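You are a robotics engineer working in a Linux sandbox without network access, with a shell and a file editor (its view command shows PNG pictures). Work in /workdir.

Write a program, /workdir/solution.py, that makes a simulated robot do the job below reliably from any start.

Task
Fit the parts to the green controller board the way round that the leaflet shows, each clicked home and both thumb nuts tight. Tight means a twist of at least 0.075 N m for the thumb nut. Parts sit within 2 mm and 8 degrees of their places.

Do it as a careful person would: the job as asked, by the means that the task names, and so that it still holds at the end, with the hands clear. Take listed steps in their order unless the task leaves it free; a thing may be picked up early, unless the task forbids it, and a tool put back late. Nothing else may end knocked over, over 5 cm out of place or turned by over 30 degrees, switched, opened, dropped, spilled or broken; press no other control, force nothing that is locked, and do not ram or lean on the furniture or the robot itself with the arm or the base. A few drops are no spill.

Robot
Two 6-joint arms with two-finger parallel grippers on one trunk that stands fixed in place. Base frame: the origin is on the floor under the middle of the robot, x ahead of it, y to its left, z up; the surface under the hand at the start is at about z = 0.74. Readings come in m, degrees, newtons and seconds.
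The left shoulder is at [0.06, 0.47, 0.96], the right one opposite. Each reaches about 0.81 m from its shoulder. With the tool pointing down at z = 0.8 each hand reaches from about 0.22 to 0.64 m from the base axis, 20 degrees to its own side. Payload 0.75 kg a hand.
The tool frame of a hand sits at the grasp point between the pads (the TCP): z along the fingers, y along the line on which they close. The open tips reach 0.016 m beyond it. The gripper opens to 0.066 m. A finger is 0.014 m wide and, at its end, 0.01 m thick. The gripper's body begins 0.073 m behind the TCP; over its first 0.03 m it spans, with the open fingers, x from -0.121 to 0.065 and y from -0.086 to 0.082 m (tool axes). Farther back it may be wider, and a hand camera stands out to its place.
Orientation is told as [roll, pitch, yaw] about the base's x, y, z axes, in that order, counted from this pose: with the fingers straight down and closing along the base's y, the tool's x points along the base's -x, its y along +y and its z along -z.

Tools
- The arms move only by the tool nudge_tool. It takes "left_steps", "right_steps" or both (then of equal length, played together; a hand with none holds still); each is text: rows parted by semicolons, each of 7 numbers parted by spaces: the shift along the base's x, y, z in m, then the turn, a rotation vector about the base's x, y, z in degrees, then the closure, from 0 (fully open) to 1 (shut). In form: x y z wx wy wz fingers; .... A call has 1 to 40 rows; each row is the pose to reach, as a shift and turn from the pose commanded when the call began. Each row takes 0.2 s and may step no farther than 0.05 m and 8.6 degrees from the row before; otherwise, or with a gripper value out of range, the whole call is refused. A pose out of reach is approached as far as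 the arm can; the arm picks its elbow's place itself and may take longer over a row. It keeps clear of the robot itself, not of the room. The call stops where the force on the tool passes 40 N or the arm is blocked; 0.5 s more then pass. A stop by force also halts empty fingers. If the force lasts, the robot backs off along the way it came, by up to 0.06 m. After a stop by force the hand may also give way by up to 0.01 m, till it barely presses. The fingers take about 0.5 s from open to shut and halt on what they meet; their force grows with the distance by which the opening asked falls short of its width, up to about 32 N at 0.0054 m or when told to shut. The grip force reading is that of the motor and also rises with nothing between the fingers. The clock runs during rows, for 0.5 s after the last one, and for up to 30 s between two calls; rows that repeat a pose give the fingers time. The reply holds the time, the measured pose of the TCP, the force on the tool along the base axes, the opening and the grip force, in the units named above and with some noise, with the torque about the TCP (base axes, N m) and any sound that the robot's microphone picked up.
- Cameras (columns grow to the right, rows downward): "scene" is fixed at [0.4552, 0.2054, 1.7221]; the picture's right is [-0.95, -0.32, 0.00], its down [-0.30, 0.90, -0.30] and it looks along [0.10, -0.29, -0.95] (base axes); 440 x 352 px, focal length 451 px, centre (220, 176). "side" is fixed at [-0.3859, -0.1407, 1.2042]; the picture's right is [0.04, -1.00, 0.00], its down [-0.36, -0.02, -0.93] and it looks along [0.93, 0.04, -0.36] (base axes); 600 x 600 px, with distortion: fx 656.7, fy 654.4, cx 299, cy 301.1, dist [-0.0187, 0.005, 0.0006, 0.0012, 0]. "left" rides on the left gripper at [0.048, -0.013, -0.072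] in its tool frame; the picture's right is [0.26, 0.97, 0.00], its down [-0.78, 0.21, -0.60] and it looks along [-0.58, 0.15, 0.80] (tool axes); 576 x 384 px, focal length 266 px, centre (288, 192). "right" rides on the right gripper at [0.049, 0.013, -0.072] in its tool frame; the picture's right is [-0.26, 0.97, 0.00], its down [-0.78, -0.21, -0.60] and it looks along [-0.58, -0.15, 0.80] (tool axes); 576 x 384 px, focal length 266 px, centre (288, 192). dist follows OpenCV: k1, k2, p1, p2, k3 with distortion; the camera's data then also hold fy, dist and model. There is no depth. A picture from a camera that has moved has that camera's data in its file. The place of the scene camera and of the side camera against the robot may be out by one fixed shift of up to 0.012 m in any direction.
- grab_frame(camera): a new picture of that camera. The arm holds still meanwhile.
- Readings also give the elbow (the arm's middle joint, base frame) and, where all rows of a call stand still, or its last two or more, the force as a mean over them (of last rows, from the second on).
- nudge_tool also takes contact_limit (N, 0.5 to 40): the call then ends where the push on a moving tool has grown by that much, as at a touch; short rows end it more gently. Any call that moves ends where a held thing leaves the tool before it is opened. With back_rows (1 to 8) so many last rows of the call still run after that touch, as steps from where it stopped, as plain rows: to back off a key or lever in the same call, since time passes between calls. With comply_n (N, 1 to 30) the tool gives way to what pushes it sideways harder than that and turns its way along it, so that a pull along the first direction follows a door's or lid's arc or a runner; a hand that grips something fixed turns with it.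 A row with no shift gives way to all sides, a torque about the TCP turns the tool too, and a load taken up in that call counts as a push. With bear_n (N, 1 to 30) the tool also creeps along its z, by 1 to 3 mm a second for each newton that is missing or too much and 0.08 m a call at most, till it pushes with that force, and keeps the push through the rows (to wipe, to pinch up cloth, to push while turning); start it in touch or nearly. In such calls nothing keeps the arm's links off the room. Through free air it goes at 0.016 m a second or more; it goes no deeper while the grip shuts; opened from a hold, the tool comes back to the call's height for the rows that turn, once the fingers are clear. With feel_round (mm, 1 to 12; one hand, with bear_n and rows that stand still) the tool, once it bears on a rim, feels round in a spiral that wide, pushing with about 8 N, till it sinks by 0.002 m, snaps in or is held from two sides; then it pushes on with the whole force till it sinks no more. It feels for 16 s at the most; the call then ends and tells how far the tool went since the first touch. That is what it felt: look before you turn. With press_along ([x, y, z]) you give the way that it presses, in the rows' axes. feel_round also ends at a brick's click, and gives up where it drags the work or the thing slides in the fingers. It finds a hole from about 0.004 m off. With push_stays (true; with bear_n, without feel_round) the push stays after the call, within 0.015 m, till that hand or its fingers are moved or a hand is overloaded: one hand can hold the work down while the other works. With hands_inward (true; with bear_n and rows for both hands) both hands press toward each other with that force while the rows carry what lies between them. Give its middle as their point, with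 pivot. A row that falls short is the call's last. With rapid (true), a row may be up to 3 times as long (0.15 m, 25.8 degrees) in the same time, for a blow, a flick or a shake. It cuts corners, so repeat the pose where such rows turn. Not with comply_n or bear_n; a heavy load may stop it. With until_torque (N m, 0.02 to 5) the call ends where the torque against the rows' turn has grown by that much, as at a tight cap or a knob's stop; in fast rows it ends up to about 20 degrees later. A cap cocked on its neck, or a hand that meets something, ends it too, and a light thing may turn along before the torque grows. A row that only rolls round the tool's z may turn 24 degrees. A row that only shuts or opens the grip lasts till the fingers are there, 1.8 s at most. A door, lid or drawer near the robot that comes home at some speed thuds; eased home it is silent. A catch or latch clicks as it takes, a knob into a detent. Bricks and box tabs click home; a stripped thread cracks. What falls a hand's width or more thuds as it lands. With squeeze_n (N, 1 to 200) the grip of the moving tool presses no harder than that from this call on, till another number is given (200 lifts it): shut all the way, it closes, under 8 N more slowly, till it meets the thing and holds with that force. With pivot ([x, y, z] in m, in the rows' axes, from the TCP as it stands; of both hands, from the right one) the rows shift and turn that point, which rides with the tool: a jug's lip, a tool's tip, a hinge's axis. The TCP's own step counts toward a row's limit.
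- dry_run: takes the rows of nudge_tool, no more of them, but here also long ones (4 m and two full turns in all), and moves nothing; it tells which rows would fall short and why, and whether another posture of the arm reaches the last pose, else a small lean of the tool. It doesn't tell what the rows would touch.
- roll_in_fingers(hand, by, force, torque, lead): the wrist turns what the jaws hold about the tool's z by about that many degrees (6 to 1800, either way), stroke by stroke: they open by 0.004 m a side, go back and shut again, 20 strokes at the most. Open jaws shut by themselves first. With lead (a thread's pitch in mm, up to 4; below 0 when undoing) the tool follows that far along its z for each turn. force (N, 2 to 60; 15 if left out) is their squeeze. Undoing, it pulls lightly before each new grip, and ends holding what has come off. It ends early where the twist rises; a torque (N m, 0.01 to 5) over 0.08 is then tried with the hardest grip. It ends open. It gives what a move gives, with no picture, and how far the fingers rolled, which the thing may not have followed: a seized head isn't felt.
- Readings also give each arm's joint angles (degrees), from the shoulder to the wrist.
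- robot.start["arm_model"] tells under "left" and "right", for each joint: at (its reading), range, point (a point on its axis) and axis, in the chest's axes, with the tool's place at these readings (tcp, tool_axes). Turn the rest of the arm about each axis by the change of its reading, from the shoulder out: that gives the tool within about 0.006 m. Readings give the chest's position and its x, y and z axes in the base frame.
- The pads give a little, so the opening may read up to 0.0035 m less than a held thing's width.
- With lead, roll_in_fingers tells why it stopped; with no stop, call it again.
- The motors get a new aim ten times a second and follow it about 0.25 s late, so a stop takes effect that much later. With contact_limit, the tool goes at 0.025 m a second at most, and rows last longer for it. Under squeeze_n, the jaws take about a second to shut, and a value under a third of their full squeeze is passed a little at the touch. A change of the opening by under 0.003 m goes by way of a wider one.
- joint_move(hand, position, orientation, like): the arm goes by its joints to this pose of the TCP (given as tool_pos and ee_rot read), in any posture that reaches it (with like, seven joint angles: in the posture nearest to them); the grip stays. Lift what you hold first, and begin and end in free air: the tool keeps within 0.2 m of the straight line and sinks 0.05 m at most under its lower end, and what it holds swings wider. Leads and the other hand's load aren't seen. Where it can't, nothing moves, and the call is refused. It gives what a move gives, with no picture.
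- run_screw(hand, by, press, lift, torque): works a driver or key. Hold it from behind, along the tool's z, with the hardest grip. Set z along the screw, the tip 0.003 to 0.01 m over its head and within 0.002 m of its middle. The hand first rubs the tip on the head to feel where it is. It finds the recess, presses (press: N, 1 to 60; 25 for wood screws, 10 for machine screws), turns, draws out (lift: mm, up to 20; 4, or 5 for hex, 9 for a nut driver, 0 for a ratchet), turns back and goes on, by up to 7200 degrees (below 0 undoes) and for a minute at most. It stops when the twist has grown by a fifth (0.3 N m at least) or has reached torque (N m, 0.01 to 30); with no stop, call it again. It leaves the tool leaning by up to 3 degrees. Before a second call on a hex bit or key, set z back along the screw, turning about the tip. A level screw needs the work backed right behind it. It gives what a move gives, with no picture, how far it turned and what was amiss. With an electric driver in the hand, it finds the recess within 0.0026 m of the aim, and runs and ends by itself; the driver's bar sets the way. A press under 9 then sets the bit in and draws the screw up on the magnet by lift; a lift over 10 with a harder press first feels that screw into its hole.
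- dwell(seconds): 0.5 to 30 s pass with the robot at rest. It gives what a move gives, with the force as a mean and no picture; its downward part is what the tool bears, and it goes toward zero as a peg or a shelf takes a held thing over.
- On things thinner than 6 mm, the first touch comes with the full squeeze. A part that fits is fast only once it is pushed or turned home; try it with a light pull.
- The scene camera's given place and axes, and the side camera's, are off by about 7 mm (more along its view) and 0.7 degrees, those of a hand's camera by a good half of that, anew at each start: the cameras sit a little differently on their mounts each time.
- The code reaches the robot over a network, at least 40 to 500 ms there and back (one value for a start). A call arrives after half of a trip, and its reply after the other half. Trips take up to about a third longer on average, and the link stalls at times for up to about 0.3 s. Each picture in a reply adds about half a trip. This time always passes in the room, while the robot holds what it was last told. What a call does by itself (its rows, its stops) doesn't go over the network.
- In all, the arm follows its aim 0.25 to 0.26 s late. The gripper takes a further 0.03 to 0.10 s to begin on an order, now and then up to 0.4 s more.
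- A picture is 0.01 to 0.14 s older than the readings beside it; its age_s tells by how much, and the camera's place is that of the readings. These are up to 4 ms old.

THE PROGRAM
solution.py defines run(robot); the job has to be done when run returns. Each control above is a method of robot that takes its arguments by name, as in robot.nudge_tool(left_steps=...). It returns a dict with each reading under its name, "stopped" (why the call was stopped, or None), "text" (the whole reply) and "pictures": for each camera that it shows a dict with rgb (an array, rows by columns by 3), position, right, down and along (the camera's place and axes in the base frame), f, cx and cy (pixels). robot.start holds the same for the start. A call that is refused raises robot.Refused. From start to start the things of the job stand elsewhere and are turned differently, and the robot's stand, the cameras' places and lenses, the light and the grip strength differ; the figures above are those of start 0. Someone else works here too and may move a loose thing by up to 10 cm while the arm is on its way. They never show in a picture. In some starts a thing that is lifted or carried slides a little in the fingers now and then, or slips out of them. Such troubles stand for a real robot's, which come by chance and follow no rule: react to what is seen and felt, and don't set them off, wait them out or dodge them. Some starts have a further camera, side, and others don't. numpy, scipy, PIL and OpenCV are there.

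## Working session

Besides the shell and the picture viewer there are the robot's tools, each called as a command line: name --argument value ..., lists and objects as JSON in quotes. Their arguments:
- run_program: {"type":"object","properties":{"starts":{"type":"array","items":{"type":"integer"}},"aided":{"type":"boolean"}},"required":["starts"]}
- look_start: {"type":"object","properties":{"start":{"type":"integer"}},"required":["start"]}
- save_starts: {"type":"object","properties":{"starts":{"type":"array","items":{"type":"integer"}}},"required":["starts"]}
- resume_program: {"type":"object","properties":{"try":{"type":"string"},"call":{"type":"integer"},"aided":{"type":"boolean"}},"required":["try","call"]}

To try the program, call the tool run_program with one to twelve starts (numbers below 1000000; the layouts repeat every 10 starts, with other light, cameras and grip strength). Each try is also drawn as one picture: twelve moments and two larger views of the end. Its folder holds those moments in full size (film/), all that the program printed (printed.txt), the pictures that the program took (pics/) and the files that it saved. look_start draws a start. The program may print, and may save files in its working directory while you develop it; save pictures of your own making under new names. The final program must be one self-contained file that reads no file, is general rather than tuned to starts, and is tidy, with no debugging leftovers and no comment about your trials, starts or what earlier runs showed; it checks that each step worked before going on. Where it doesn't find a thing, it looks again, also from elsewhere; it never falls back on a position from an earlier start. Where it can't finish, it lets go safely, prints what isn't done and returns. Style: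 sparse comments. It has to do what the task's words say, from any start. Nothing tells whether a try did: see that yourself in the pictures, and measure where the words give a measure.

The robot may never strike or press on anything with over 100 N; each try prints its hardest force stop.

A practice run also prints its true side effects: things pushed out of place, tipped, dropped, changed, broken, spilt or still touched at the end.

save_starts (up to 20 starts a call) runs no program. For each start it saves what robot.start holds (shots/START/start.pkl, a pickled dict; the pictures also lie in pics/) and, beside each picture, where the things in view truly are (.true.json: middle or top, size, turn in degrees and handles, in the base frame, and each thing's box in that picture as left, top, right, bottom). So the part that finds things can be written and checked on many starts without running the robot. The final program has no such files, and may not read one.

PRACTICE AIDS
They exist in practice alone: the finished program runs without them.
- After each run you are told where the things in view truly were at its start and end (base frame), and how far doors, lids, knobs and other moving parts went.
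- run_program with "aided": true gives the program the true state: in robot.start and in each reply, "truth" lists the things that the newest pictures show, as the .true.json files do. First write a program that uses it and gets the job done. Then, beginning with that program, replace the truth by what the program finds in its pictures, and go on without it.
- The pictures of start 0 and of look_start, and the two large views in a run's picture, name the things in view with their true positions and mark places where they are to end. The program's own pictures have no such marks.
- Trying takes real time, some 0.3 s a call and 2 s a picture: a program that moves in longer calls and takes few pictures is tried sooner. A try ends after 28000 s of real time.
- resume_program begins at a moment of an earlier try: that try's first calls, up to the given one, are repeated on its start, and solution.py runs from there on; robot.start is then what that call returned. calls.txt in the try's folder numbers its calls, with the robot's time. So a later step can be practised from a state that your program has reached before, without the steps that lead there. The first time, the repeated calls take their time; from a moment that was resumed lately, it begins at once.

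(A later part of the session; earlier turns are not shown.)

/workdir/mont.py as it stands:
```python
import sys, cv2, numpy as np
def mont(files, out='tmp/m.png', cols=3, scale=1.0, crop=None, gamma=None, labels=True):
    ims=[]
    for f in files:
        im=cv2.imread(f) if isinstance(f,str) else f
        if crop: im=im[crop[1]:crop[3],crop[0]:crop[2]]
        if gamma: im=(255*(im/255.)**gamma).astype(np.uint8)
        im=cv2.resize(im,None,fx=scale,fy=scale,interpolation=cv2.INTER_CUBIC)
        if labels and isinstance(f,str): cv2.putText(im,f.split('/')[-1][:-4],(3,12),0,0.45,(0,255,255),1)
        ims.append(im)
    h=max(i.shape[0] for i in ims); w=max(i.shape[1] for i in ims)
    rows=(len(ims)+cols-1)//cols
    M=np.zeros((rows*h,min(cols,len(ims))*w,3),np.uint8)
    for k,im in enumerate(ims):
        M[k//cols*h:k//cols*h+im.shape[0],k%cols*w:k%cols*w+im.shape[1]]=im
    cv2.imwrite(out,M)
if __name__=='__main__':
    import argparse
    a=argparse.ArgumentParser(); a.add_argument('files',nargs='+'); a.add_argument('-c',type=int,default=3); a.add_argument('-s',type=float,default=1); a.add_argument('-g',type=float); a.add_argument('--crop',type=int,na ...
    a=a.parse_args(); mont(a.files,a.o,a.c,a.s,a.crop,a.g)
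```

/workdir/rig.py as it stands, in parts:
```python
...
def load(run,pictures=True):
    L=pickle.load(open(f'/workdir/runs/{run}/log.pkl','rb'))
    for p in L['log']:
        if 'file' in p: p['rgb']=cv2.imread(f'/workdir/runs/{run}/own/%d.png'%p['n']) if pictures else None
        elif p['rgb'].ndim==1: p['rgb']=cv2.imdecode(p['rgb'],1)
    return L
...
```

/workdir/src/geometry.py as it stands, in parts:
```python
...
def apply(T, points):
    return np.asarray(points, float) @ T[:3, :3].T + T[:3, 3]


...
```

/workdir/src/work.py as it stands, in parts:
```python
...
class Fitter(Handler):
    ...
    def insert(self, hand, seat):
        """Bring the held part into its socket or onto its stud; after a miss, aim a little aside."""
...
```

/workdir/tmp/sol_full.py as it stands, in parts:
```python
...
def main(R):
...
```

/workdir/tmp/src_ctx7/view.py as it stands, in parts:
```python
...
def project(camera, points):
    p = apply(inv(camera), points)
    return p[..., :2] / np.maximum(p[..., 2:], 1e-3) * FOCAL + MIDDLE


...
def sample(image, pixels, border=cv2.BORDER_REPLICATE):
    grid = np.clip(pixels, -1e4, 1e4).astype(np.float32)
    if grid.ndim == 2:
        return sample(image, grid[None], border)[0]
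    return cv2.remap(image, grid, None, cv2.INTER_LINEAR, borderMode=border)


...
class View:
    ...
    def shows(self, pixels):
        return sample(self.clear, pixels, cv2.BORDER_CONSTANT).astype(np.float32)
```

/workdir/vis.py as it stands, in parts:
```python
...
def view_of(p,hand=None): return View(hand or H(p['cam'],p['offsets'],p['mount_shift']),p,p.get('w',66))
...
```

```bash
cd /workdir; cat src/work.py
```

```text
from plan import *

# The leaflet's order, with each part's seat in the board's frame.
Step = namedtuple('Step', 'name x y z')
STEPS = [Step(*step) for step in (
    ('driver', -84, 47, 2.5), ('driver', -44, 47, 2.5), ('driver', -4, 47, 2.5), ('relay', 42, 47, 2.5),
    ('relay', 88, 47, 2.5), ('processor', -72, 2, 2.5), ('radio', -16, 2, 2.5), ('display', 62, -2, 2.5),
    ('nut', 29, -2, 17), ('nut', 95, -2, 17), ('wide terminal', -82, -48, 0), ('narrow terminal', -34, -48, 0),
    ('fuse', 18, -48, 0), ('knob', 78, -48, 7))]
TIGHT = 0.09  # N m
THREAD = 2000  # a nut can't be down before it has turned this far
ASIDE = [(0, 0), (-1.7, 0), (1.7, 0), (0, -1.2), (0, 1.2)]


def note(*things):
    pass


def tag(text):
    pass


def found(match, shape):
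    return match.share > 0.35 and match.score > 0.06 * shape.radius ** 2


def triangulated(shape, T, views):
    """The pose that suits all the views, the last of them most; they also tell the error in its height."""
    T = refine(shape, T, close_ups(shape, T, views), level_grid(3, 0.1), steps=(3,)).T
    rows, wanted = [(0, 0, 1)], [0]
    for view, doubt in zip(views[::-1], (0.22, 0.35, 0.45)):
        sight = view.camera[:3, 3] - apply(T, shape.centre)
        seen = best_shift(shape, T, close_ups(shape, T, [view]), level_grid(4, 0.1)).T
        rows += list(np.c_[np.eye(2), -sight[:2] / sight[2]] / doubt)
        wanted += list((seen - T)[:2, 3] / doubt)
    return shifted(T, np.linalg.lstsq(np.array(rows), wanted, rcond=None)[0].clip(-3, 3))


def squared(held, grasp, shape):
    """A part's pose in the tool's frame once the pads have centred it and turned it parallel."""
    ideal = inv(grasp.hold)
    centre = apply(ideal, shape.centre)
    pitched = turned(ideal, centre, rotvec(held @ grasp.hold) * (0, 1, 0))
    return shifted(pitched, (apply(held, shape.centre) - centre) * (1, 0, 1))


def load_shift(hand, view):
    """How far the held part is from its assumed place, in the one direction that the camera can tell, or None."""
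    load = hand.load
    way = np.cross((0, 1, 0), load.centre - hand.mount[:3, 3])
    way /= norm(way)
    patch = Patch(view, hand.mount, load.centre, load.shape.radius + 7, load.shape.radius / 45)
    match = best_shift(load.shape, load.T, [patch], level_grid(5, 0.1) @ (way, (0, 0.3, 0), (0, 0, 0)))
    shift = (match.T - load.T)[:3, 3] @ way
    note('  hand', match.score, match.share, shift)
    return shift * way if match.share > 0.22 and abs(shift) < 4.8 else None


class Handler(Planner):
    """Picks parts up and puts them down."""

    def inspect(self, part):
        """Look at a loose part and its neighbours from close by."""
        hands = [hand for hand in self.hands if hand.sightings]
        hands.sort(key=lambda hand: max(norm(part.centre - SHOULDER[hand.side]), 650) + 30 * (hand is self.helper))
        tag('inspect ' + part.name)
        view = self.look_at(hands[0], part.centre, 135)
        if view is None:
            return []
        view = view.without([BEAM, self.leaflet])
        match = search(part.shape, part.T, [view], 10)[0]
        note('inspect', part.name, match.score, match.share, untwist(inv(part.T) @ match.T)[[0, 1, 5]])
        if found(match, part.shape):
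            part.T, part.score, part.share = match
        else:
            self.doubt(part)
        self.observe([view], upright(SHAPES), 0.3)
        if part not in self.loose:
            raise Setback('the %s is not where it was' % part.name)
        return [view]

    def opening(self, part, T):
        """A width at which the fingers pass between a part and its neighbours."""
        gap = self.gauge(part, table=False)
        least = 2 * np.abs(apply(inv(T) @ part.T, gripped(part.name))[:, 1]).max()

        def room(width):
            points = np.vstack([apply(lifted(T, height), finger_points(width)) for height in (0, 8)])
            return min(gap(points), (width - least) / 2, 6.5) - width / 1000

        return max(np.arange(min(least + 5, OPEN - 1), OPEN, 2), key=room)

    def sight(self, hand, part, views):
        """Check on a part that the hand is about to grip, and add the picture to the views of it."""
        view = hand.look().without([BEAM, self.leaflet])
        match = refine(part.shape, part.T, close_ups(part.shape, part.T, [view], 8), level_grid(6, 0.2))
        change = untwist(inv(part.T) @ match.T)
        note('  sight', match.score, match.share, change[[0, 1, 5]])
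        if not found(match, part.shape) or norm(change[:2]) > 5.5 or abs(change[5]) > 9:
            self.doubt(part)
            raise Setback('the %s is not where it was' % part.name)
        part.T = match.T
        views.append(view)
        return triangulated(part.shape, part.T, views)

    def pick(self, part, plan, views):
        hand, grasp = plan.hand, plan.grasp
        hold = inv(part.T) @ plan.start @ grasp.hold
        views = [view for view in views if view.hand is hand]
        width = self.opening(part, part.T @ hold)
        tag('hover ' + part.name)
        hand.grip(width)
        self.travel(hand, lifted(part.T @ hold, 35))
        T = self.sight(hand, part, views)
        tag('down ' + part.name)
        error = hand.descend(T @ hold, 1.4)
        note('  down', error, T[2, 3] - TABLE)
        if norm(error) > 3:
            raise Setback('the fingers did not get round the %s' % part.name)
        T = self.sight(hand, part, views)
        tag('shut ' + part.name)
        hand.grip(0)
        note('  width', hand.width - grasp.width, T[2, 3] - TABLE, heading((inv(part.T) @ plan.start)[:3, 0]))
        hand.load = Part(part.name, squared(inv(hand.tool) @ T @ hold @ inv(grasp.hold), grasp, part.shape))
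        shift = load_shift(hand, hand.look())
        square = -2.8 < hand.width - grasp.width < 0.1 and shift is not None and norm(shift) < 3
        if not (hand.width > grasp.width / 2 if part.fallen else square):
            part.T, hand.load = part.T @ hold @ inv(grasp.hold), None
            hand.grip(width)
            raise Setback('the grip on the %s failed' % part.name)
        self.loose.remove(part)
        hand.load.T = shifted(hand.load.T, shift if square else (0, 0, 0))
        self.lift(hand)

    def bring(self, hand, place, most=np.inf):
        """Carry the held part to well above a place and see how far it has slid; returns the view from there."""
        tag('carry')
        self.travel(hand, hand.pose_at(self.raised(hand, place @ inv(hand.load.T), CARRY)))
        tag('over ' + hand.load.name)
        view = hand.look()
        shift, down = load_shift(hand, view), -hand.tool[2, :3] * (1, 0, 1)
        if (np.inf if shift is None else norm(shift)) > most:
            raise Setback('the %s is out of place in the fingers' % hand.load.name)
        if shift is None:
            return view
        if norm(shift) > 0.6 and shift @ down > 0:
            slide = down * min(shift @ shift / (shift @ down), 6)
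            shift = slide + shift * (1 - slide @ shift / (shift @ shift))
            note('SLID', norm(slide))
        hand.load.T = shifted(hand.load.T, shift)
        return view

    def release(self, hand, T, spare):
        part = Part(hand.load.name, T)
        hand.rest()
        hand.load = None
        hand.grip(hand.width + spare)
        return part

    def set_down(self, hand, place):
        tag('stage')
        self.bring(hand, place)
        note('  set down', hand.descend(lifted(place @ inv(hand.load.T), 1), 3))
        hand.glide(lifted(place @ inv(hand.load.T), -1.5))
        part = self.release(hand, place, 14)
        part.score = np.inf
        self.loose.append(part)
        if part.fallen:
            self.lose(part)
        hand.rise(30)

    def put_back(self, hand):
        """Leave the held part on a free spot of the table."""
        part = Part(hand.load.name, hand.tool @ hand.load.T)
        held = Choice(0, Grasp(inv(hand.load.T), hand.width + 3, 0), part.T)
        plan = self.staging(part, hand, [held], [Choice(grasp.cost, grasp, None) for grasp in grasps(part.name)])
        if plan.cost == np.inf:
            raise Setback('there is no room to put the %s down' % part.name)
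        self.set_down(hand, plan.goal)


class Fitter(Handler):
    """Fits parts to the board."""

    def seat_seen(self, view, seat):
        """A seat's pose as the board's print shows it from here."""
        marks = register(view, self.board, 2)
        local = seat if marks is None else view.camera @ inv(marks[0]) @ inv(self.board) @ seat
        note('  board', marks and len(marks[1][0]), untwist(inv(seat) @ local))
        return local if norm((local - seat)[:3, 3]) < 3 else seat

    def push(self, hand, T, force):
        """Push down towards T, harder step by step, until something snaps or the force is reached."""
        for more in (0, 5, 5, 5, 5, 5, 5):
            if hand.snapped or hand.force[2] > force:
                break
            hand.glide(T, push=more)
            note('   ', more, (hand.tool - T)[:3, 3] @ self.board[:3, :3], hand.force[2], hand.snapped)

    def insert(self, hand, seat):
        """Bring the held part into its socket or onto its stud; after a miss, aim a little aside."""
        name, fit = hand.load.name, FITS[hand.load.name]
        for aside in ASIDE:
            place = self.seat_seen(self.bring(hand, seat, 1.2 if any(aside) else 5), seat)
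            T = place @ inv(hand.load.T)
            aim, hand.snapped = shifted(T, rz(heading(T[:3, 1]) - 90)[:, :2] @ aside), False
            note('  over', hand.descend(lifted(aim, fit.depth + 1.5)), aside)
            tag('push ' + name)
            hand.glide(lifted(aim, fit.depth - 3), 0.4)
            note('    in', (hand.tool - T)[:3, 3] @ self.board[:3, :3], hand.force[2])
            self.push(hand, aim, 9 if name == 'nut' else 18)
            if self.on_thread(hand) if name == 'nut' else hand.snapped or (hand.tool - T)[2, 3] < 2.5:
                return self.release(hand, place, 8)
            note('MISS')
            hand.rest()
            hand.line(lifted(aim, 30))
        raise Setback('the %s did not go in' % name)

    def on_thread(self, hand):
        """Give the nut a first turn and try it with a light pull."""
        start = hand.tool[2, 3]
        hand.spin(min(hand.aim[5] + 100, self.spin_room(hand, hand.aim)[1]))
        hand.rest()
        for _ in range(6):
            hand.rise(3)
            note('    pull', hand.tool[2, 3] - start, hand.force[2])
            if hand.tool[2, 3] - start > 2.5:
                return False
            if hand.force[2] < -13:
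                return True
        return False

    def in_place(self, hand, part):
        """Whether the hand's camera shows the part on its seat."""
        tag('left ' + part.name)
        match = best_shift(part.shape, part.T, close_ups(part.shape, part.T, [hand.look()], 8), level_grid(6, 0.2))
        note('  placed', match.score / part.shape.radius ** 2, match.share, (inv(part.T) @ match.T)[:2, 3])
        return match.share > 0.25 and norm(match.T - part.T) < 4.5

    def spin_room(self, hand, q):
        """The widest range of the wrist's roll in which the gripper keeps clear of everything."""
        gap, rolls = self.gauge(), np.arange(-150, 151, 10)
        runs = ndimage.label([self.room(gap, hand.pose_at(np.r_[q[:5], roll]), BODY) > 8 for roll in rolls])[0]
        if runs.astype(bool).sum() < 4:
            raise Setback('there is no room to turn the nut')
        return rolls[runs == np.bincount(runs)[1:].argmax() + 1][[0, -1]]

    def take_nut(self, hand, T, roll):
        """Let go of the nut, roll the wrist back and grip it anew."""
        hand.grip(25)
        hand.spin(roll)
        if norm((T - hand.tool)[:3, 3] * (0.9, 0.9, 1)) > 1.7:
            hand.line(lifted(T, 30))
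            note('  centre', hand.descend(T))
            hand.rest()
        hand.grip(0)
        note('   grip', hand.width, (hand.tool - T)[:3, 3])
        if not 13 < hand.width < 18:
            raise Setback('the fingers missed the nut')

    def tighten(self, hand, nut):
        """Run the nut down stroke by stroke, until it stands up to more than the twist asked for."""
        tag('tighten')
        for lean in np.arange(0, 7, 1.5):
            T = tool_pose(apply(nut.T, (0, 0, 6 + lean / 6)), heading(hand.outward(nut.centre)), lean)
            q = hand.solve(T @ pose(None, (0, 0, -13.6)))
            if q[2] > 42:
                break
        first, last = self.spin_room(hand, q)
        T = hand.pose_at(np.r_[q[:5], first]) @ pose(None, (-0.5, 0, 0))
        note('  strokes', lean, q, first, last)
        hand.grip(25)
        self.travel(hand, lifted(T, 30))
        tight = False
        for _ in range(int(3300 / (last - first)) + 2):
            self.take_nut(hand, T, first)
            if tight:
                # A stop on torque turns the wrist back a little, so the last stroke is a plain one.
                hand.spin(min(first + 45, last))
                break
            if nut.turned + last - first < THREAD:
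                hand.spin(last)
            elif hand.meets_twist(last, TIGHT):
                tight = nut.turned > THREAD and hand.aim[5] - first < 60
                hand.rest()
            nut.turned += hand.aim[5] - first
            note('     ', nut.turned, tight, hand.aim[5], hand.reply[hand.side + '_ft_torque'][2])
        hand.grip(25)
        hand.rise(30)
        return tight

    def press(self, hand, part):
        """Press a part home with the fingertips."""
        tag('press ' + part.name)
        gap = self.gauge(part)
        choice = min((self.choose(hand, gap, part.shape, part.T, grasp) for grasp in presses(part.name)), key=cost_of)
        if choice.cost == np.inf:
            raise Setback('there is no room to press the %s home' % part.name)
        T = choice.place @ choice.grasp.hold
        self.travel(hand, lifted(T, 35))
        hand.grip(choice.grasp.width)
        hand.snapped = False
        note('  press', 180 - tilt(T), hand.descend(lifted(T, 5), 1.3))
        hand.glide(lifted(T, 1), 0.4)
        self.push(hand, T, 26)
        hand.line(lifted(T, 30))
        return hand.snapped

    def calibrate_helper(self):
        hand = self.helper
        tag('helper')
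        x = 40 * np.sign(apply(inv(self.board), SHOULDER[hand.side])[0])
        board = None
        for spins in ((120, 150), (-30, 0, 30), (-120, -150), (-90, 90)):
            view = self.look_at(hand, apply(self.board, (x, -10, 0)), 200, spins=spins)
            if view is None:
                continue
            if board is None:
                seen = spot_board(view)[1]
                seen = seen if seen[:3, 0] @ self.board[:3, 0] > 0 else seen @ pose(rz(180))
            marks = register(view, seen if board is None else board, 12 if board is None else 8)
            note('helper', marks and len(marks[1][0]))
            if marks:
                hand.sightings.append((view.joints, marks[1]))
                board = calibrate(hand, seen if board is None else board, True)
        if board is None:
            raise Setback('the second hand could not see the board')
        self.join_frames(board)

    def join_frames(self, board):
        """Find both waists' errors from where each arm sees the board."""
        def apart(turns):
            A, B = (turned(T, SHOULDER[hand.side], (0, 0, turn))
                    for T, hand, turn in zip((self.board, board), (self.main, self.helper), turns))
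            return np.r_[untwist(inv(A) @ B)[[0, 1, 5]] / (2, 2, 0.3), turns / 2]

        turns = least_squares(apart, np.zeros(2)).x
        note('waists', turns, apart(turns)[:3] * (2, 2, 0.3))
        self.main.offsets[0] += turns[0]
        self.helper.offsets[0] += turns[1]
        change = turned(pose(), SHOULDER[self.main.side], (0, 0, turns[0]))
        self.board, self.leaflet = change @ self.board, (change @ self.leaflet[0], *self.leaflet[1:])
        self.ground = [apply(change, (*point, 0))[:2] for point in self.ground]
        for part in self.loose + self.fitted:
            part.T = change @ part.T

    def fetch(self, step):
        """Move a loose part one stage on: to a better spot on the table, or onto its seat."""
        seat = self.board @ pose(None, step[1:])
        plan, part = min(((self.plan(part, seat), part) for part in self.seek(step.name)),
                         key=lambda pair: pair[0].cost + 6 * self.doubted(pair[1]))
        if plan.hand is self.helper and not self.helper.sightings:
            return self.calibrate_helper()
        views = self.inspect(part)
        plan = self.plan(part, seat)
        note('plan', step.name, plan.hand.side, plan.final, plan.cost, plan.grasp and lean_of(plan.grasp.hold), part.centre)
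        if plan.cost == np.inf:
            self.doubts.append(copy(part))
            raise Setback('the %s is out of reach' % step.name)
        if not plan.hand.sightings:
            return self.calibrate_helper()
        self.pick(part, plan, views)
        if not plan.final:
            return self.set_down(plan.hand, plan.goal)
        self.placed[step] = self.insert(plan.hand, plan.goal)
        plan.hand.rise(30)
        self.placed[step].home = plan.hand.snapped and step.name != 'nut'
        if not self.in_place(plan.hand, self.placed[step]) and not self.placed[step].home:
            note('ASTRAY')

    def free_hand(self):
        """Get the working hand up and empty, whatever it was doing."""
        hand = self.active
        if hand is None:
            return
        tag('free')
        if hand.load:
            hand.grip(0)
            if hand.width < 6:
                note('LOST')
                hand.load, self.seen = None, 0 * self.seen
        elif hand.closure == 1 and hand.width > 6:
            hand.grip(hand.width + 9)
        self.lift(hand)
        if hand.load:
            self.put_back(hand)

    def done(self, step):
        return step in self.placed and self.placed[step].home

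    def fit(self, step):
        """Work on one step until it is done or has gone wrong too often."""
        self.failures, self.doubts = [], []
        note('STEP', STEPS.index(step), step.name)
        for _ in range(10):
            try:
                self.free_hand()
                part = self.placed.get(step)
                if part is None:
                    self.fetch(step)
                else:
                    part.home = (self.tighten if step.name == 'nut' else self.press)(self.main, part)
            except Exception as setback:
                note('SETBACK', setback)
                self.failures.append(self.trying)
            if self.done(step):
                return

    def withdraw(self):
        for _ in range(4):
            try:
                self.free_hand()
                if self.active:
                    self.park(self.active)
                return
            except Setback as setback:
                note('SETBACK', setback)
                self.failures.append(self.trying)
        print('The hand could not be cleared.')

    def work(self):
        self.wake()
        self.find_board()
        note(self.main.side, self.main.offsets, self.main.mount_shift, self.board[:3, 3], heading(self.board[:3, 0]))
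        tag('survey')
        self.survey()
        note(' '.join('%s:%d' % (p.name[:3], p.score) for p in self.loose))
        display = next(step for step in STEPS if step.name == 'display')
        for step in STEPS * 2:
            if not self.done(step) and (step.name != 'nut' or self.done(display)):
                self.fit(step)


def run(robot):
    fitter = Fitter(robot)
    try:
        fitter.work()
    except Setback as setback:
        print('Stopped: %s.' % setback)
    finally:
        fitter.withdraw()
    missing = ['%s at (%d, %d)' % step[:3] for step in STEPS if not fitter.done(step)]
    print('Not done: %s.' % ', '.join(missing) if missing else 'All parts are home and both nuts are tight.')
```

```bash
cd /workdir; cat tmp/exp1.py; cat tmp/r1.py; cat tmp/r2.py; cat tmp/sum.py; cat vis.py
```

```text
import sys,os; sys.path.insert(0,'/workdir')
from rig import *
import work
from work import *
START=int(os.getcwd().split('start')[-1])
def skews(S,step):
    i=STEPS.index(step)
    if i not in (3,5,7): return
    h=S.main
    for wide in ((False,True) if i!=7 else (False,)):
      for k,sk in enumerate((10,20,30,40)):
        try:
            S.free_hand()
            part=min(S.seek(step.name),key=lambda p:norm(p.centre-SHOULDER[h.side])); views=S.inspect(part)
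            gs=[g for g in grasps(part.name) if (g.width>27)==wide or i==7]
            c=min((S.choose(h,S.gauge(part),part.shape,part.T,g,(-sk,sk)) for g in gs),key=cost_of)
            if c.cost==np.inf: work.note('no',step.name,wide,sk); continue
            hold=inv(part.T)@c.place@c.grasp.hold; w=S.opening(part,part.T@hold); h.grip(w); S.travel(h,lifted(part.T@hold,35))
            T=S.sight(h,part,views); e=h.descend(T@hold,1.4); ws=[]
            h.grip(0); ws.append(h.width-c.grasp.width); h.send([h.command]*8); ws.append(h.width-c.grasp.width)
            for _ in range(2):
                h.grip(h.width+7); h.grip(0); ws.append(h.width-c.grasp.width)
            work.tag('skew'); h.look(); work.note('SKEW',step.name,c.grasp.width,sk,lean_of(c.grasp.hold),np.array(ws))
            h.grip(w); part.T=c.place; h.rise(30)
        except Setback as e: work.note('SETBACK',e)
rng=np.random.default_rng(START)
def drops(S,step):
    work.note('STEP',STEPS.index(step),step.name)
    try:
        S.free_hand(); seat=S.board@pose(None,step[1:])
        plan,part=min(((S.plan(p,seat),p) for p in S.loose if p.name==step.name),key=lambda c:c[0].cost)
        if plan.cost>12 or plan.hand is not S.main: return
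        views=S.inspect(part); plan=S.plan(part,seat); h=plan.hand
        if h is not S.main: return
        S.pick(part,plan,views)
        if (STEPS.index(step)+START//10)%2:
            p=apply(S.board,(rng.uniform(-95,95),rng.uniform(-55,45),0))
        else:
            sp=[s for s,c in S.spots(part) if c<0.8 and norm((s-SHOULDER[h.side])[:2])<560]; p=sp[rng.integers(len(sp))]
        T=tool_pose((*p[:2],CARRY),heading(h.outward(p)),rng.uniform(0,35))@pose(rz(rng.uniform(-90,90)))
        S.travel(h,T); h.load=None; h.grip(OPEN); h.send([h.command]*8)
        for k,(d,sp) in enumerate(((240,(-30,0,30)),(170,(90,120,60)),(170,(-90,-120,-60)))):
            work.tag('drop %s %d'%(step.name,k)); S.look_at(h,np.r_[p[:2],755],d,spins=sp)
        work.note('DROP',step.name,p); S.robot_drops.append((step.name,p))
    except (Setback,ValueError) as e: work.note('SETBACK',e)
work.Fitter.robot_drops=[]
def run(robot):
    if START in (53,): return drive(robot,work,[3,4,5])
    if START in (50,58): return drive(robot,work,[5])
    seen=set()
    f=skews if START==54 else drops
    def fit(S,step):
        if step not in seen: seen.add(step); f(S,step)
    work.Fitter.fit=fit; work.Fitter.done=lambda S,step: step in seen
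    drive(robot,work)
import sys; sys.path.insert(0,'/workdir')
from vis import *
def cases(runs=('030_start57','030_start67','030_start59','030_start69')):
    out=[]
    for run in runs:
        L=load(run); P=L['log']; old={}
        for i,p in enumerate(P):
            if p['tag'].startswith('drop') and p['tag'][-1]=='0':
                name=p['tag'][5:-2]; ps=[q for q in P[i:i+3] if q['tag'][:-2]==p['tag'][:-2]]
                before=[np.array(t['centre']) for q in P[:i] for t in (q['truth'] or []) if NAMES.get(t['name'])==name and not q['tag'].startswith(('down','shut','carry'))]
                new=[t for q in ps for t in q['truth'] if NAMES.get(t['name'])==name and min(norm(np.array(t['centre'])-b) for b in before)>0.004]
                out.append(dict(run=run,name=name,pics=ps,truth=new[-1] if new else None,board=L['extra']['board']))
    return out
def own(c,t):
    B={'7':(523,202.8,-90),'9':(548,-191,-135)}[c['run'][-1]]
    return apply(c['board']@inv(pose(rz(B[2]),(*B[:2],762))),np.array(t['centre'])*1000)
if __name__=='__main__':
    C=cases(); ims=[]
    for k,c in enumerate(C):
        t=c['truth']
        if t is None: print(k,c['run'][-2:],c['name'],'unseen'); continue
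        q=[p for p in c['pics'] if any(norm(np.subtract(u['centre'],t['centre']))<.003 for u in p['truth'])][-1]; v=view_of(q)
        x,y=project(v.camera,own(c,t)); r=int(266*(SHAPES[c['name']].radius+16)/norm(v.camera[:3,3]-own(c,t)))
        im=cv2.getRectSubPix(q['rgb'],(2*r,2*r),(x,y))[::-1,::-1,::-1]; im=cv2.resize(im,(160,160),interpolation=cv2.INTER_CUBIC)
        cv2.putText(im,'%d %s t%d z%d'%(k,c['name'][:3],t['tilt'],t['centre'][2]*1000),(2,11),0,0.4,(0,0,255),1); ims.append(im)
    mont(ims,cols=8)
import sys; sys.path.insert(0,'/workdir/tmp')
from r1 import *
from survey import *
C=cases(); ims=[]
for k,c in enumerate(C):
    t=c['truth']; p=own(c,t); sh=SHAPES[c['name']]
    V=[view_of(q) for q in c['pics'] if any(norm(np.subtract(u['centre'],t['centre']))<.003 for u in q['truth'])]
    V=[v for v in V if v.shows(project(v.camera,p+level_grid(10,5))).mean()>0.7]
    if len(V)<2: continue
    t0=time.time(); T=shifted(pose(),p-sh.centre+(5,-4,3)); m=search_fallen(sh,T,V,740)
    print(k,c['name'],len(V),'tilt %d/%d'%(tilt(m.T),t['tilt']),'err',(apply(m.T,sh.centre)-p).round(1),'score %.2f share %.2f'%(m.score/sh.radius**2,m.share),'%.0fs'%(time.time()-t0),flush=True)
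    ims.append(np.hstack([overlay(sh,m.T,v,size=130,label='%d'%k,extra=6) for v in (V+V)[:3]]))
mont(ims,cols=3)
"""compact per-run summary"""
import sys,glob
for d in sorted(glob.glob(f'/workdir/runs/{sys.argv[1]}*')):
    out=[]; side='?'
    for l in open(d+'/notes.txt'):
        w=l.split()
        if len(w)<2: continue
        if w[1]=='STEP': out.append('|'+w[2])
        elif w[1]=='plan' and 'False' in w: out.append('stage'+'H'*(side not in w))
        elif w[1] in('left','right') and not out: side=w[1]
        elif w[1]=='SETBACK': out.append('!%s(%s)'%(w[0],' '.join(w[2:]).replace('the ','').replace('is not where it was','gone')[:60]))
        elif w[1] in('MISS','WIDTH','NOT','LOST','ASTRAY','CRASH'): out.append(w[1]+w[0])
        elif w[1]=='SLID': out.append('s%.1f'%float(w[2]))
        elif w[1]=='press': out.append('press')
        elif w[1]=='centre': out.append('c')
        elif w[1]=='END': out.append('END %s calls %ss cpu %s'%(w[0],w[2],w[3]))
    print(d.split('/')[-1],side,' '.join(out))
"""offline helpers"""
from rig import *
from hand import *
from mont import mont
class H:
    def __init__(s,side,off,d): s.side=side; s.offsets=np.array(off,float); s.mount_shift=np.array(d,float); s.sightings=[]
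    mount=Hand.mount
def table_pose(t):
    sh=SHAPES[NAMES[t['name']]]; R=rz(t['yaw']); p=np.array(t['centre'])*1000-R@sh.centre; p[2]=740; return pose(R,p)
def view_of(p,hand=None): return View(hand or H(p['cam'],p['offsets'],p['mount_shift']),p,p.get('w',66))
def overlay(shape,T,view,camera=None,size=200,label='',both=False,extra=3):
    camera=view.camera if camera is None else camera
    P=Patch(view,camera,apply(T,shape.centre),shape.radius+extra,0.1); n=len(P.ticks)
    im=cv2.resize(P.rgb,(size,size),interpolation=cv2.INTER_CUBIC).clip(0); im=(255*(im/max(1.3,np.percentile(im,99))).clip(0,1)**0.7).astype(np.uint8)
    t=((np.arange(size)+.5)/size*n-.5-P.half).astype(np.float32)*P.cell/P.distance
    d=shape.draw(inv(P.frame)@T,t,t); e=(np.abs(d-np.roll(d,1,0)).sum(2)+np.abs(d-np.roll(d,1,1)).sum(2))>0.035
    o=im.copy(); o[e]=(o[e]*0.45+np.array([140,140,0])).astype(np.uint8)
    out=np.hstack([im,o]) if both else o
    out=np.ascontiguousarray(out[::-1,::-1,::-1]); cv2.putText(out,label,(3,12),0,0.4,(0,0,255),1); return out
```

```bash
cd /workdir; cat sh2.py; ls runs | tail -30; ls runs/029_start43 | head -50; df -h /workdir | tail -1; tail -30 runs/029_start43/printed.txt
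```

```text
import sys,pickle,cv2,numpy as np,argparse
from mont import mont
a=argparse.ArgumentParser(); a.add_argument('f'); a.add_argument('idx',nargs='*'); a.add_argument('-c',type=int,default=3); a.add_argument('-s',type=float,default=1); a.add_argument('-g',type=float); a.add_argument('--crop',type=int,nargs=4); a.add_argument('-r',action='store_true'); a.add_argument('-l',action='store_true')
a=a.parse_args()
L=pickle.load(open(a.f if a.f.endswith('pkl') else f'runs/{a.f}/log.pkl','rb'))['log']
if a.l: print(' '.join(f"{i}:{p['tag']}" for i,p in enumerate(L))); sys.exit()
idx=[]
for t in a.idx: idx+=[i for i,p in enumerate(L) if p['n']==int(t[1:])] if t[0]=='n' and t[1:].isdigit() else [int(t)] if t.lstrip('-').isdigit() else [i for i,p in enumerate(L) if all(w in p['tag'] for w in t.split('+'))]
ims=[]
for i in idx:
    im=cv2.imread(f'runs/{a.f}/own/%d.png'%L[i]['n']) if 'file' in L[i] else L[i]['rgb']; im=(cv2.imdecode(im,1) if im.ndim==1 else im)[:,:,::-1].copy()
    if a.crop: im=im[a.crop[1]:a.crop[3],a.crop[0]:a.crop[2]].copy()
    if a.r: im=im[::-1,::-1].copy()
    if a.g: im=(255*(im/255.)**a.g).astype(np.uint8)
    im=cv2.resize(im,None,fx=a.s,fy=a.s,interpolation=cv2.INTER_CUBIC)
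    cv2.putText(im,f"{i} n{L[i]['n']} {L[i]['tag']}",(3,12),0,0.45,(0,255,255),1)
    ims.append(im)
mont(ims,cols=a.c)
024_start21
025_start32
025_start33
025_start35
025_start36
025_start37
025_start38
026_start33
027_start37
028_start32
028_start35
028_start37
029_start40
029_start41
029_start42
029_start43
029_start44
029_start45
029_start46
029_start47
029_start48
029_start49
030_start50
030_start53
030_start54
030_start57
030_start58
030_start59
030_start67
030_start69
calls.txt
cp_0.pkl
cp_1.pkl
cp_10.pkl
cp_11.pkl
cp_12.pkl
cp_13.pkl
cp_2.pkl
cp_3.pkl
cp_4.pkl
cp_5.pkl
cp_6.pkl
cp_7.pkl
cp_8.pkl
cp_9.pkl
film.png
notes.txt
printed.txt
solution.py
/dev/vda        252G  3.0G   79G   4% /
Not done: relay at (42, 47), processor at (-72, 2).
```

```bash
cd /workdir; ls runs/029_start4*/log.pkl runs/030*/log.pkl runs/025*/log.pkl; du -sh runs; ls shots/0 shots/0/pics; python -c "
import json;d=json.load(open('shots/0/pics/000_scene.true.json'));print(json.dumps(d)[:1500])"
```

```text
runs/025_start32/log.pkl
runs/025_start35/log.pkl
runs/025_start37/log.pkl
runs/025_start38/log.pkl
runs/029_start40/log.pkl
runs/029_start41/log.pkl
runs/029_start42/log.pkl
runs/029_start44/log.pkl
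runs/029_start45/log.pkl
runs/029_start47/log.pkl
runs/029_start48/log.pkl
runs/029_start49/log.pkl
runs/030_start50/log.pkl
runs/030_start53/log.pkl
runs/030_start54/log.pkl
runs/030_start57/log.pkl
runs/030_start58/log.pkl
runs/030_start59/log.pkl
runs/030_start67/log.pkl
runs/030_start69/log.pkl
1.4G	runs
shots/0:
pics
start.pkl

shots/0/pics:
000_left.json
000_left.png
000_left.true.json
000_right.json
000_right.png
000_right.true.json
000_scene.json
000_scene.png
000_scene.true.json
000_side.json
000_side.png
000_side.true.json
{"time_s": 0.0, "things": [{"name": "driver module", "centre": [0.571, -0.091, 0.751], "size": [0.021, 0.016, 0.022], "yaw": 170.0, "tilt": 0, "foot_top_z": [0.74, 0.762], "box": [206, 173, 217, 183]}, {"name": "driver module", "centre": [0.4, -0.215, 0.751], "size": [0.021, 0.016, 0.022], "yaw": 17.0, "tilt": 0, "foot_top_z": [0.74, 0.762], "box": [292, 149, 301, 157]}, {"name": "driver module", "centre": [0.532, 0.009, 0.751], "size": [0.021, 0.016, 0.022], "yaw": 62.0, "tilt": 0, "foot_top_z": [0.74, 0.762], "box": [208, 218, 220, 228]}, {"name": "plug-in relay", "centre": [0.337, -0.103, 0.755], "size": [0.028, 0.013, 0.031], "yaw": 34.0, "tilt": 0, "foot_top_z": [0.74, 0.771], "box": [304, 197, 319, 203]}, {"name": "plug-in relay", "centre": [0.285, -0.196, 0.755], "size": [0.028, 0.013, 0.031], "yaw": -133.0, "tilt": 0, "foot_top_z": [0.74, 0.771], "box": [336, 166, 351, 179]}, {"name": "processor module", "centre": [0.626, 0.021, 0.747], "size": [0.046, 0.019, 0.014], "yaw": 58.0, "tilt": 0, "foot_top_z": [0.74, 0.754], "box": [162, 206, 183, 225]}, {"name": "radio module", "centre": [0.453, -0.097, 0.751], "size": [0.022, 0.017, 0.023], "yaw": -53.0, "tilt": 0, "foot_top_z": [0.74, 0.763], "box": [256, 185, 266, 196]}, {"name": "wide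 terminal block", "centre": [0.386, -0.139, 0.751], "size": [0.02, 0.015, 0.023], "yaw": -17.0, "tilt": 0, "foot_top_z": [0.74, 0.763], "box": [289, 177, 300, 188]}, {"name": "narrow terminal block", "centre": [0.412, -0.175, 0.751], "size
```

```bash
cd /workdir; cat > tmp/lf.py <<'E'
import sys; sys.path.insert(0,'/workdir')
from vis import *
import work
ims=[]
for run in sys.argv[1:]:
    L=load(run); S,n=pickle.load(open(f'runs/{run}/cp_0.pkl','rb'))
    F,lo,hi=S.leaflet
    u,v=np.meshgrid(np.arange(lo[0],lo[0]+450,0.6),np.arange(300,20,-0.6)); P=apply(F,np.dstack([u,0*u,v]))
    best=np.zeros(u.shape); out=np.zeros((*u.shape,3),np.uint8)
    for p in L['log'][:24]:
        if p['cam']!=S.main.side: continue
        V=view_of(p,S.main); px=project(V.camera,P); ok=V.shows(px)
        sp=np.minimum(*(norm(np.gradient(px,axis=a),axis=2) for a in (0,1)))*ok
        m=sp>best; best[m]=sp[m]; im=sample(V.rgb,px); im=(im/V.white/np.percentile(V.rgb,85)*220).clip(0,255); out[m]=im[m]
    out=np.ascontiguousarray(out[...,::-1]); cv2.putText(out,run,(3,12),0,0.5,(0,0,255),1); ims.append(out)
mont(ims,cols=2)
E
python tmp/lf.py 029_start40 029_start44 029_start41 029_start49
```

```text
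(no output)
```

View /workdir/tmp/m.png

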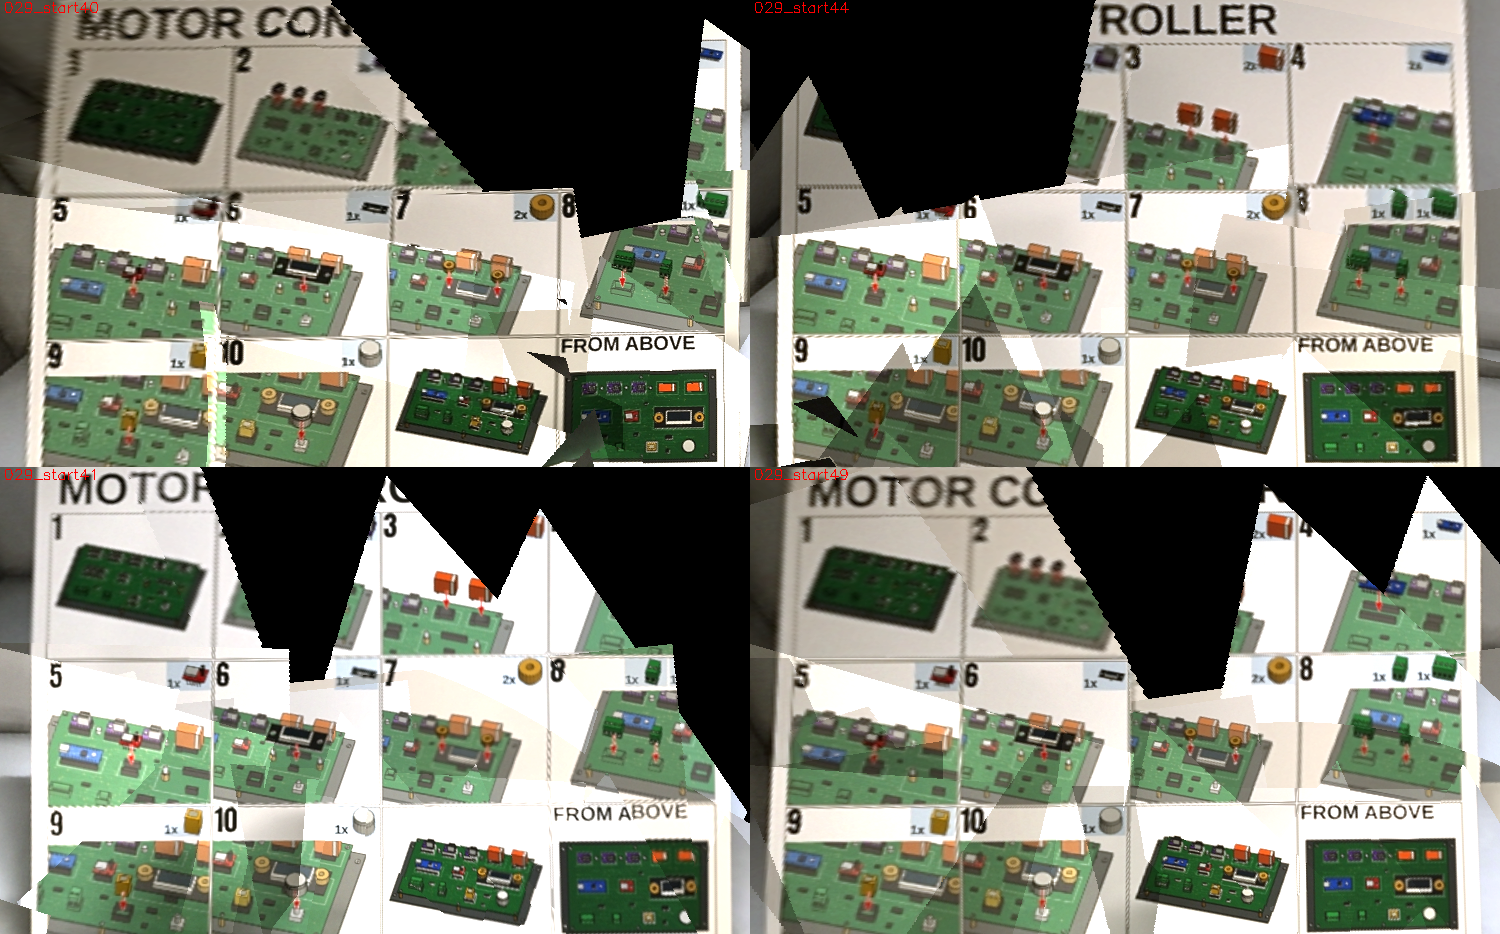

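```bash
cd /workdir; cat > tmp/lf2.py <<'E'
import sys; sys.path.insert(0,'/workdir')
from vis import *
import work
ims=[]
for run in sys.argv[1:]:
    L=load(run); S,n=pickle.load(open(f'runs/{run}/cp_0.pkl','rb')) if os.path.exists(f'runs/{run}/cp_0.pkl') else pickle.load(open(f'runs/{run}/cp_5.pkl','rb'))
    F,lo,hi=S.leaflet
    u,v=np.meshgrid(np.arange(lo[0]+325,lo[0]+450,0.25),np.arange(90,12,-0.25)); P=apply(F,np.dstack([u,0*u,v]))
    best=(0,None)
    for p in L['log']:
        if p['cam']!=S.main.side or p['tag'].startswith(('over','shut')): continue
        V=view_of(p,S.main); px=project(V.camera,P[::8,::8]); ok=V.shows(px)
        if ok.mean()<0.85: continue
        sp=np.minimum(*(norm(np.gradient(px,axis=a),axis=2) for a in (0,1))).mean()*ok.mean()**4
        if sp>best[0]: best=(sp,V)
    if best[1] is None: continue
    V=best[1]; im=cv2.remap(V.rgb,project(V.camera,P).astype(np.float32),None,cv2.INTER_CUBIC); out=(255*(im/V.white/np.percentile(im,97)).clip(0,1)**0.7).astype(np.uint8)
    out=np.ascontiguousarray(out[...,::-1]); cv2.putText(out,run,(3,12),0,0.5,(0,0,255),1); ims.append(out)
mont(ims,cols=3)
E
python tmp/lf2.py 029_start40 029_start41 029_start42 030_start53 029_start44 029_start45 029_start47 029_start48 029_start49
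```

```text
(no output)
```

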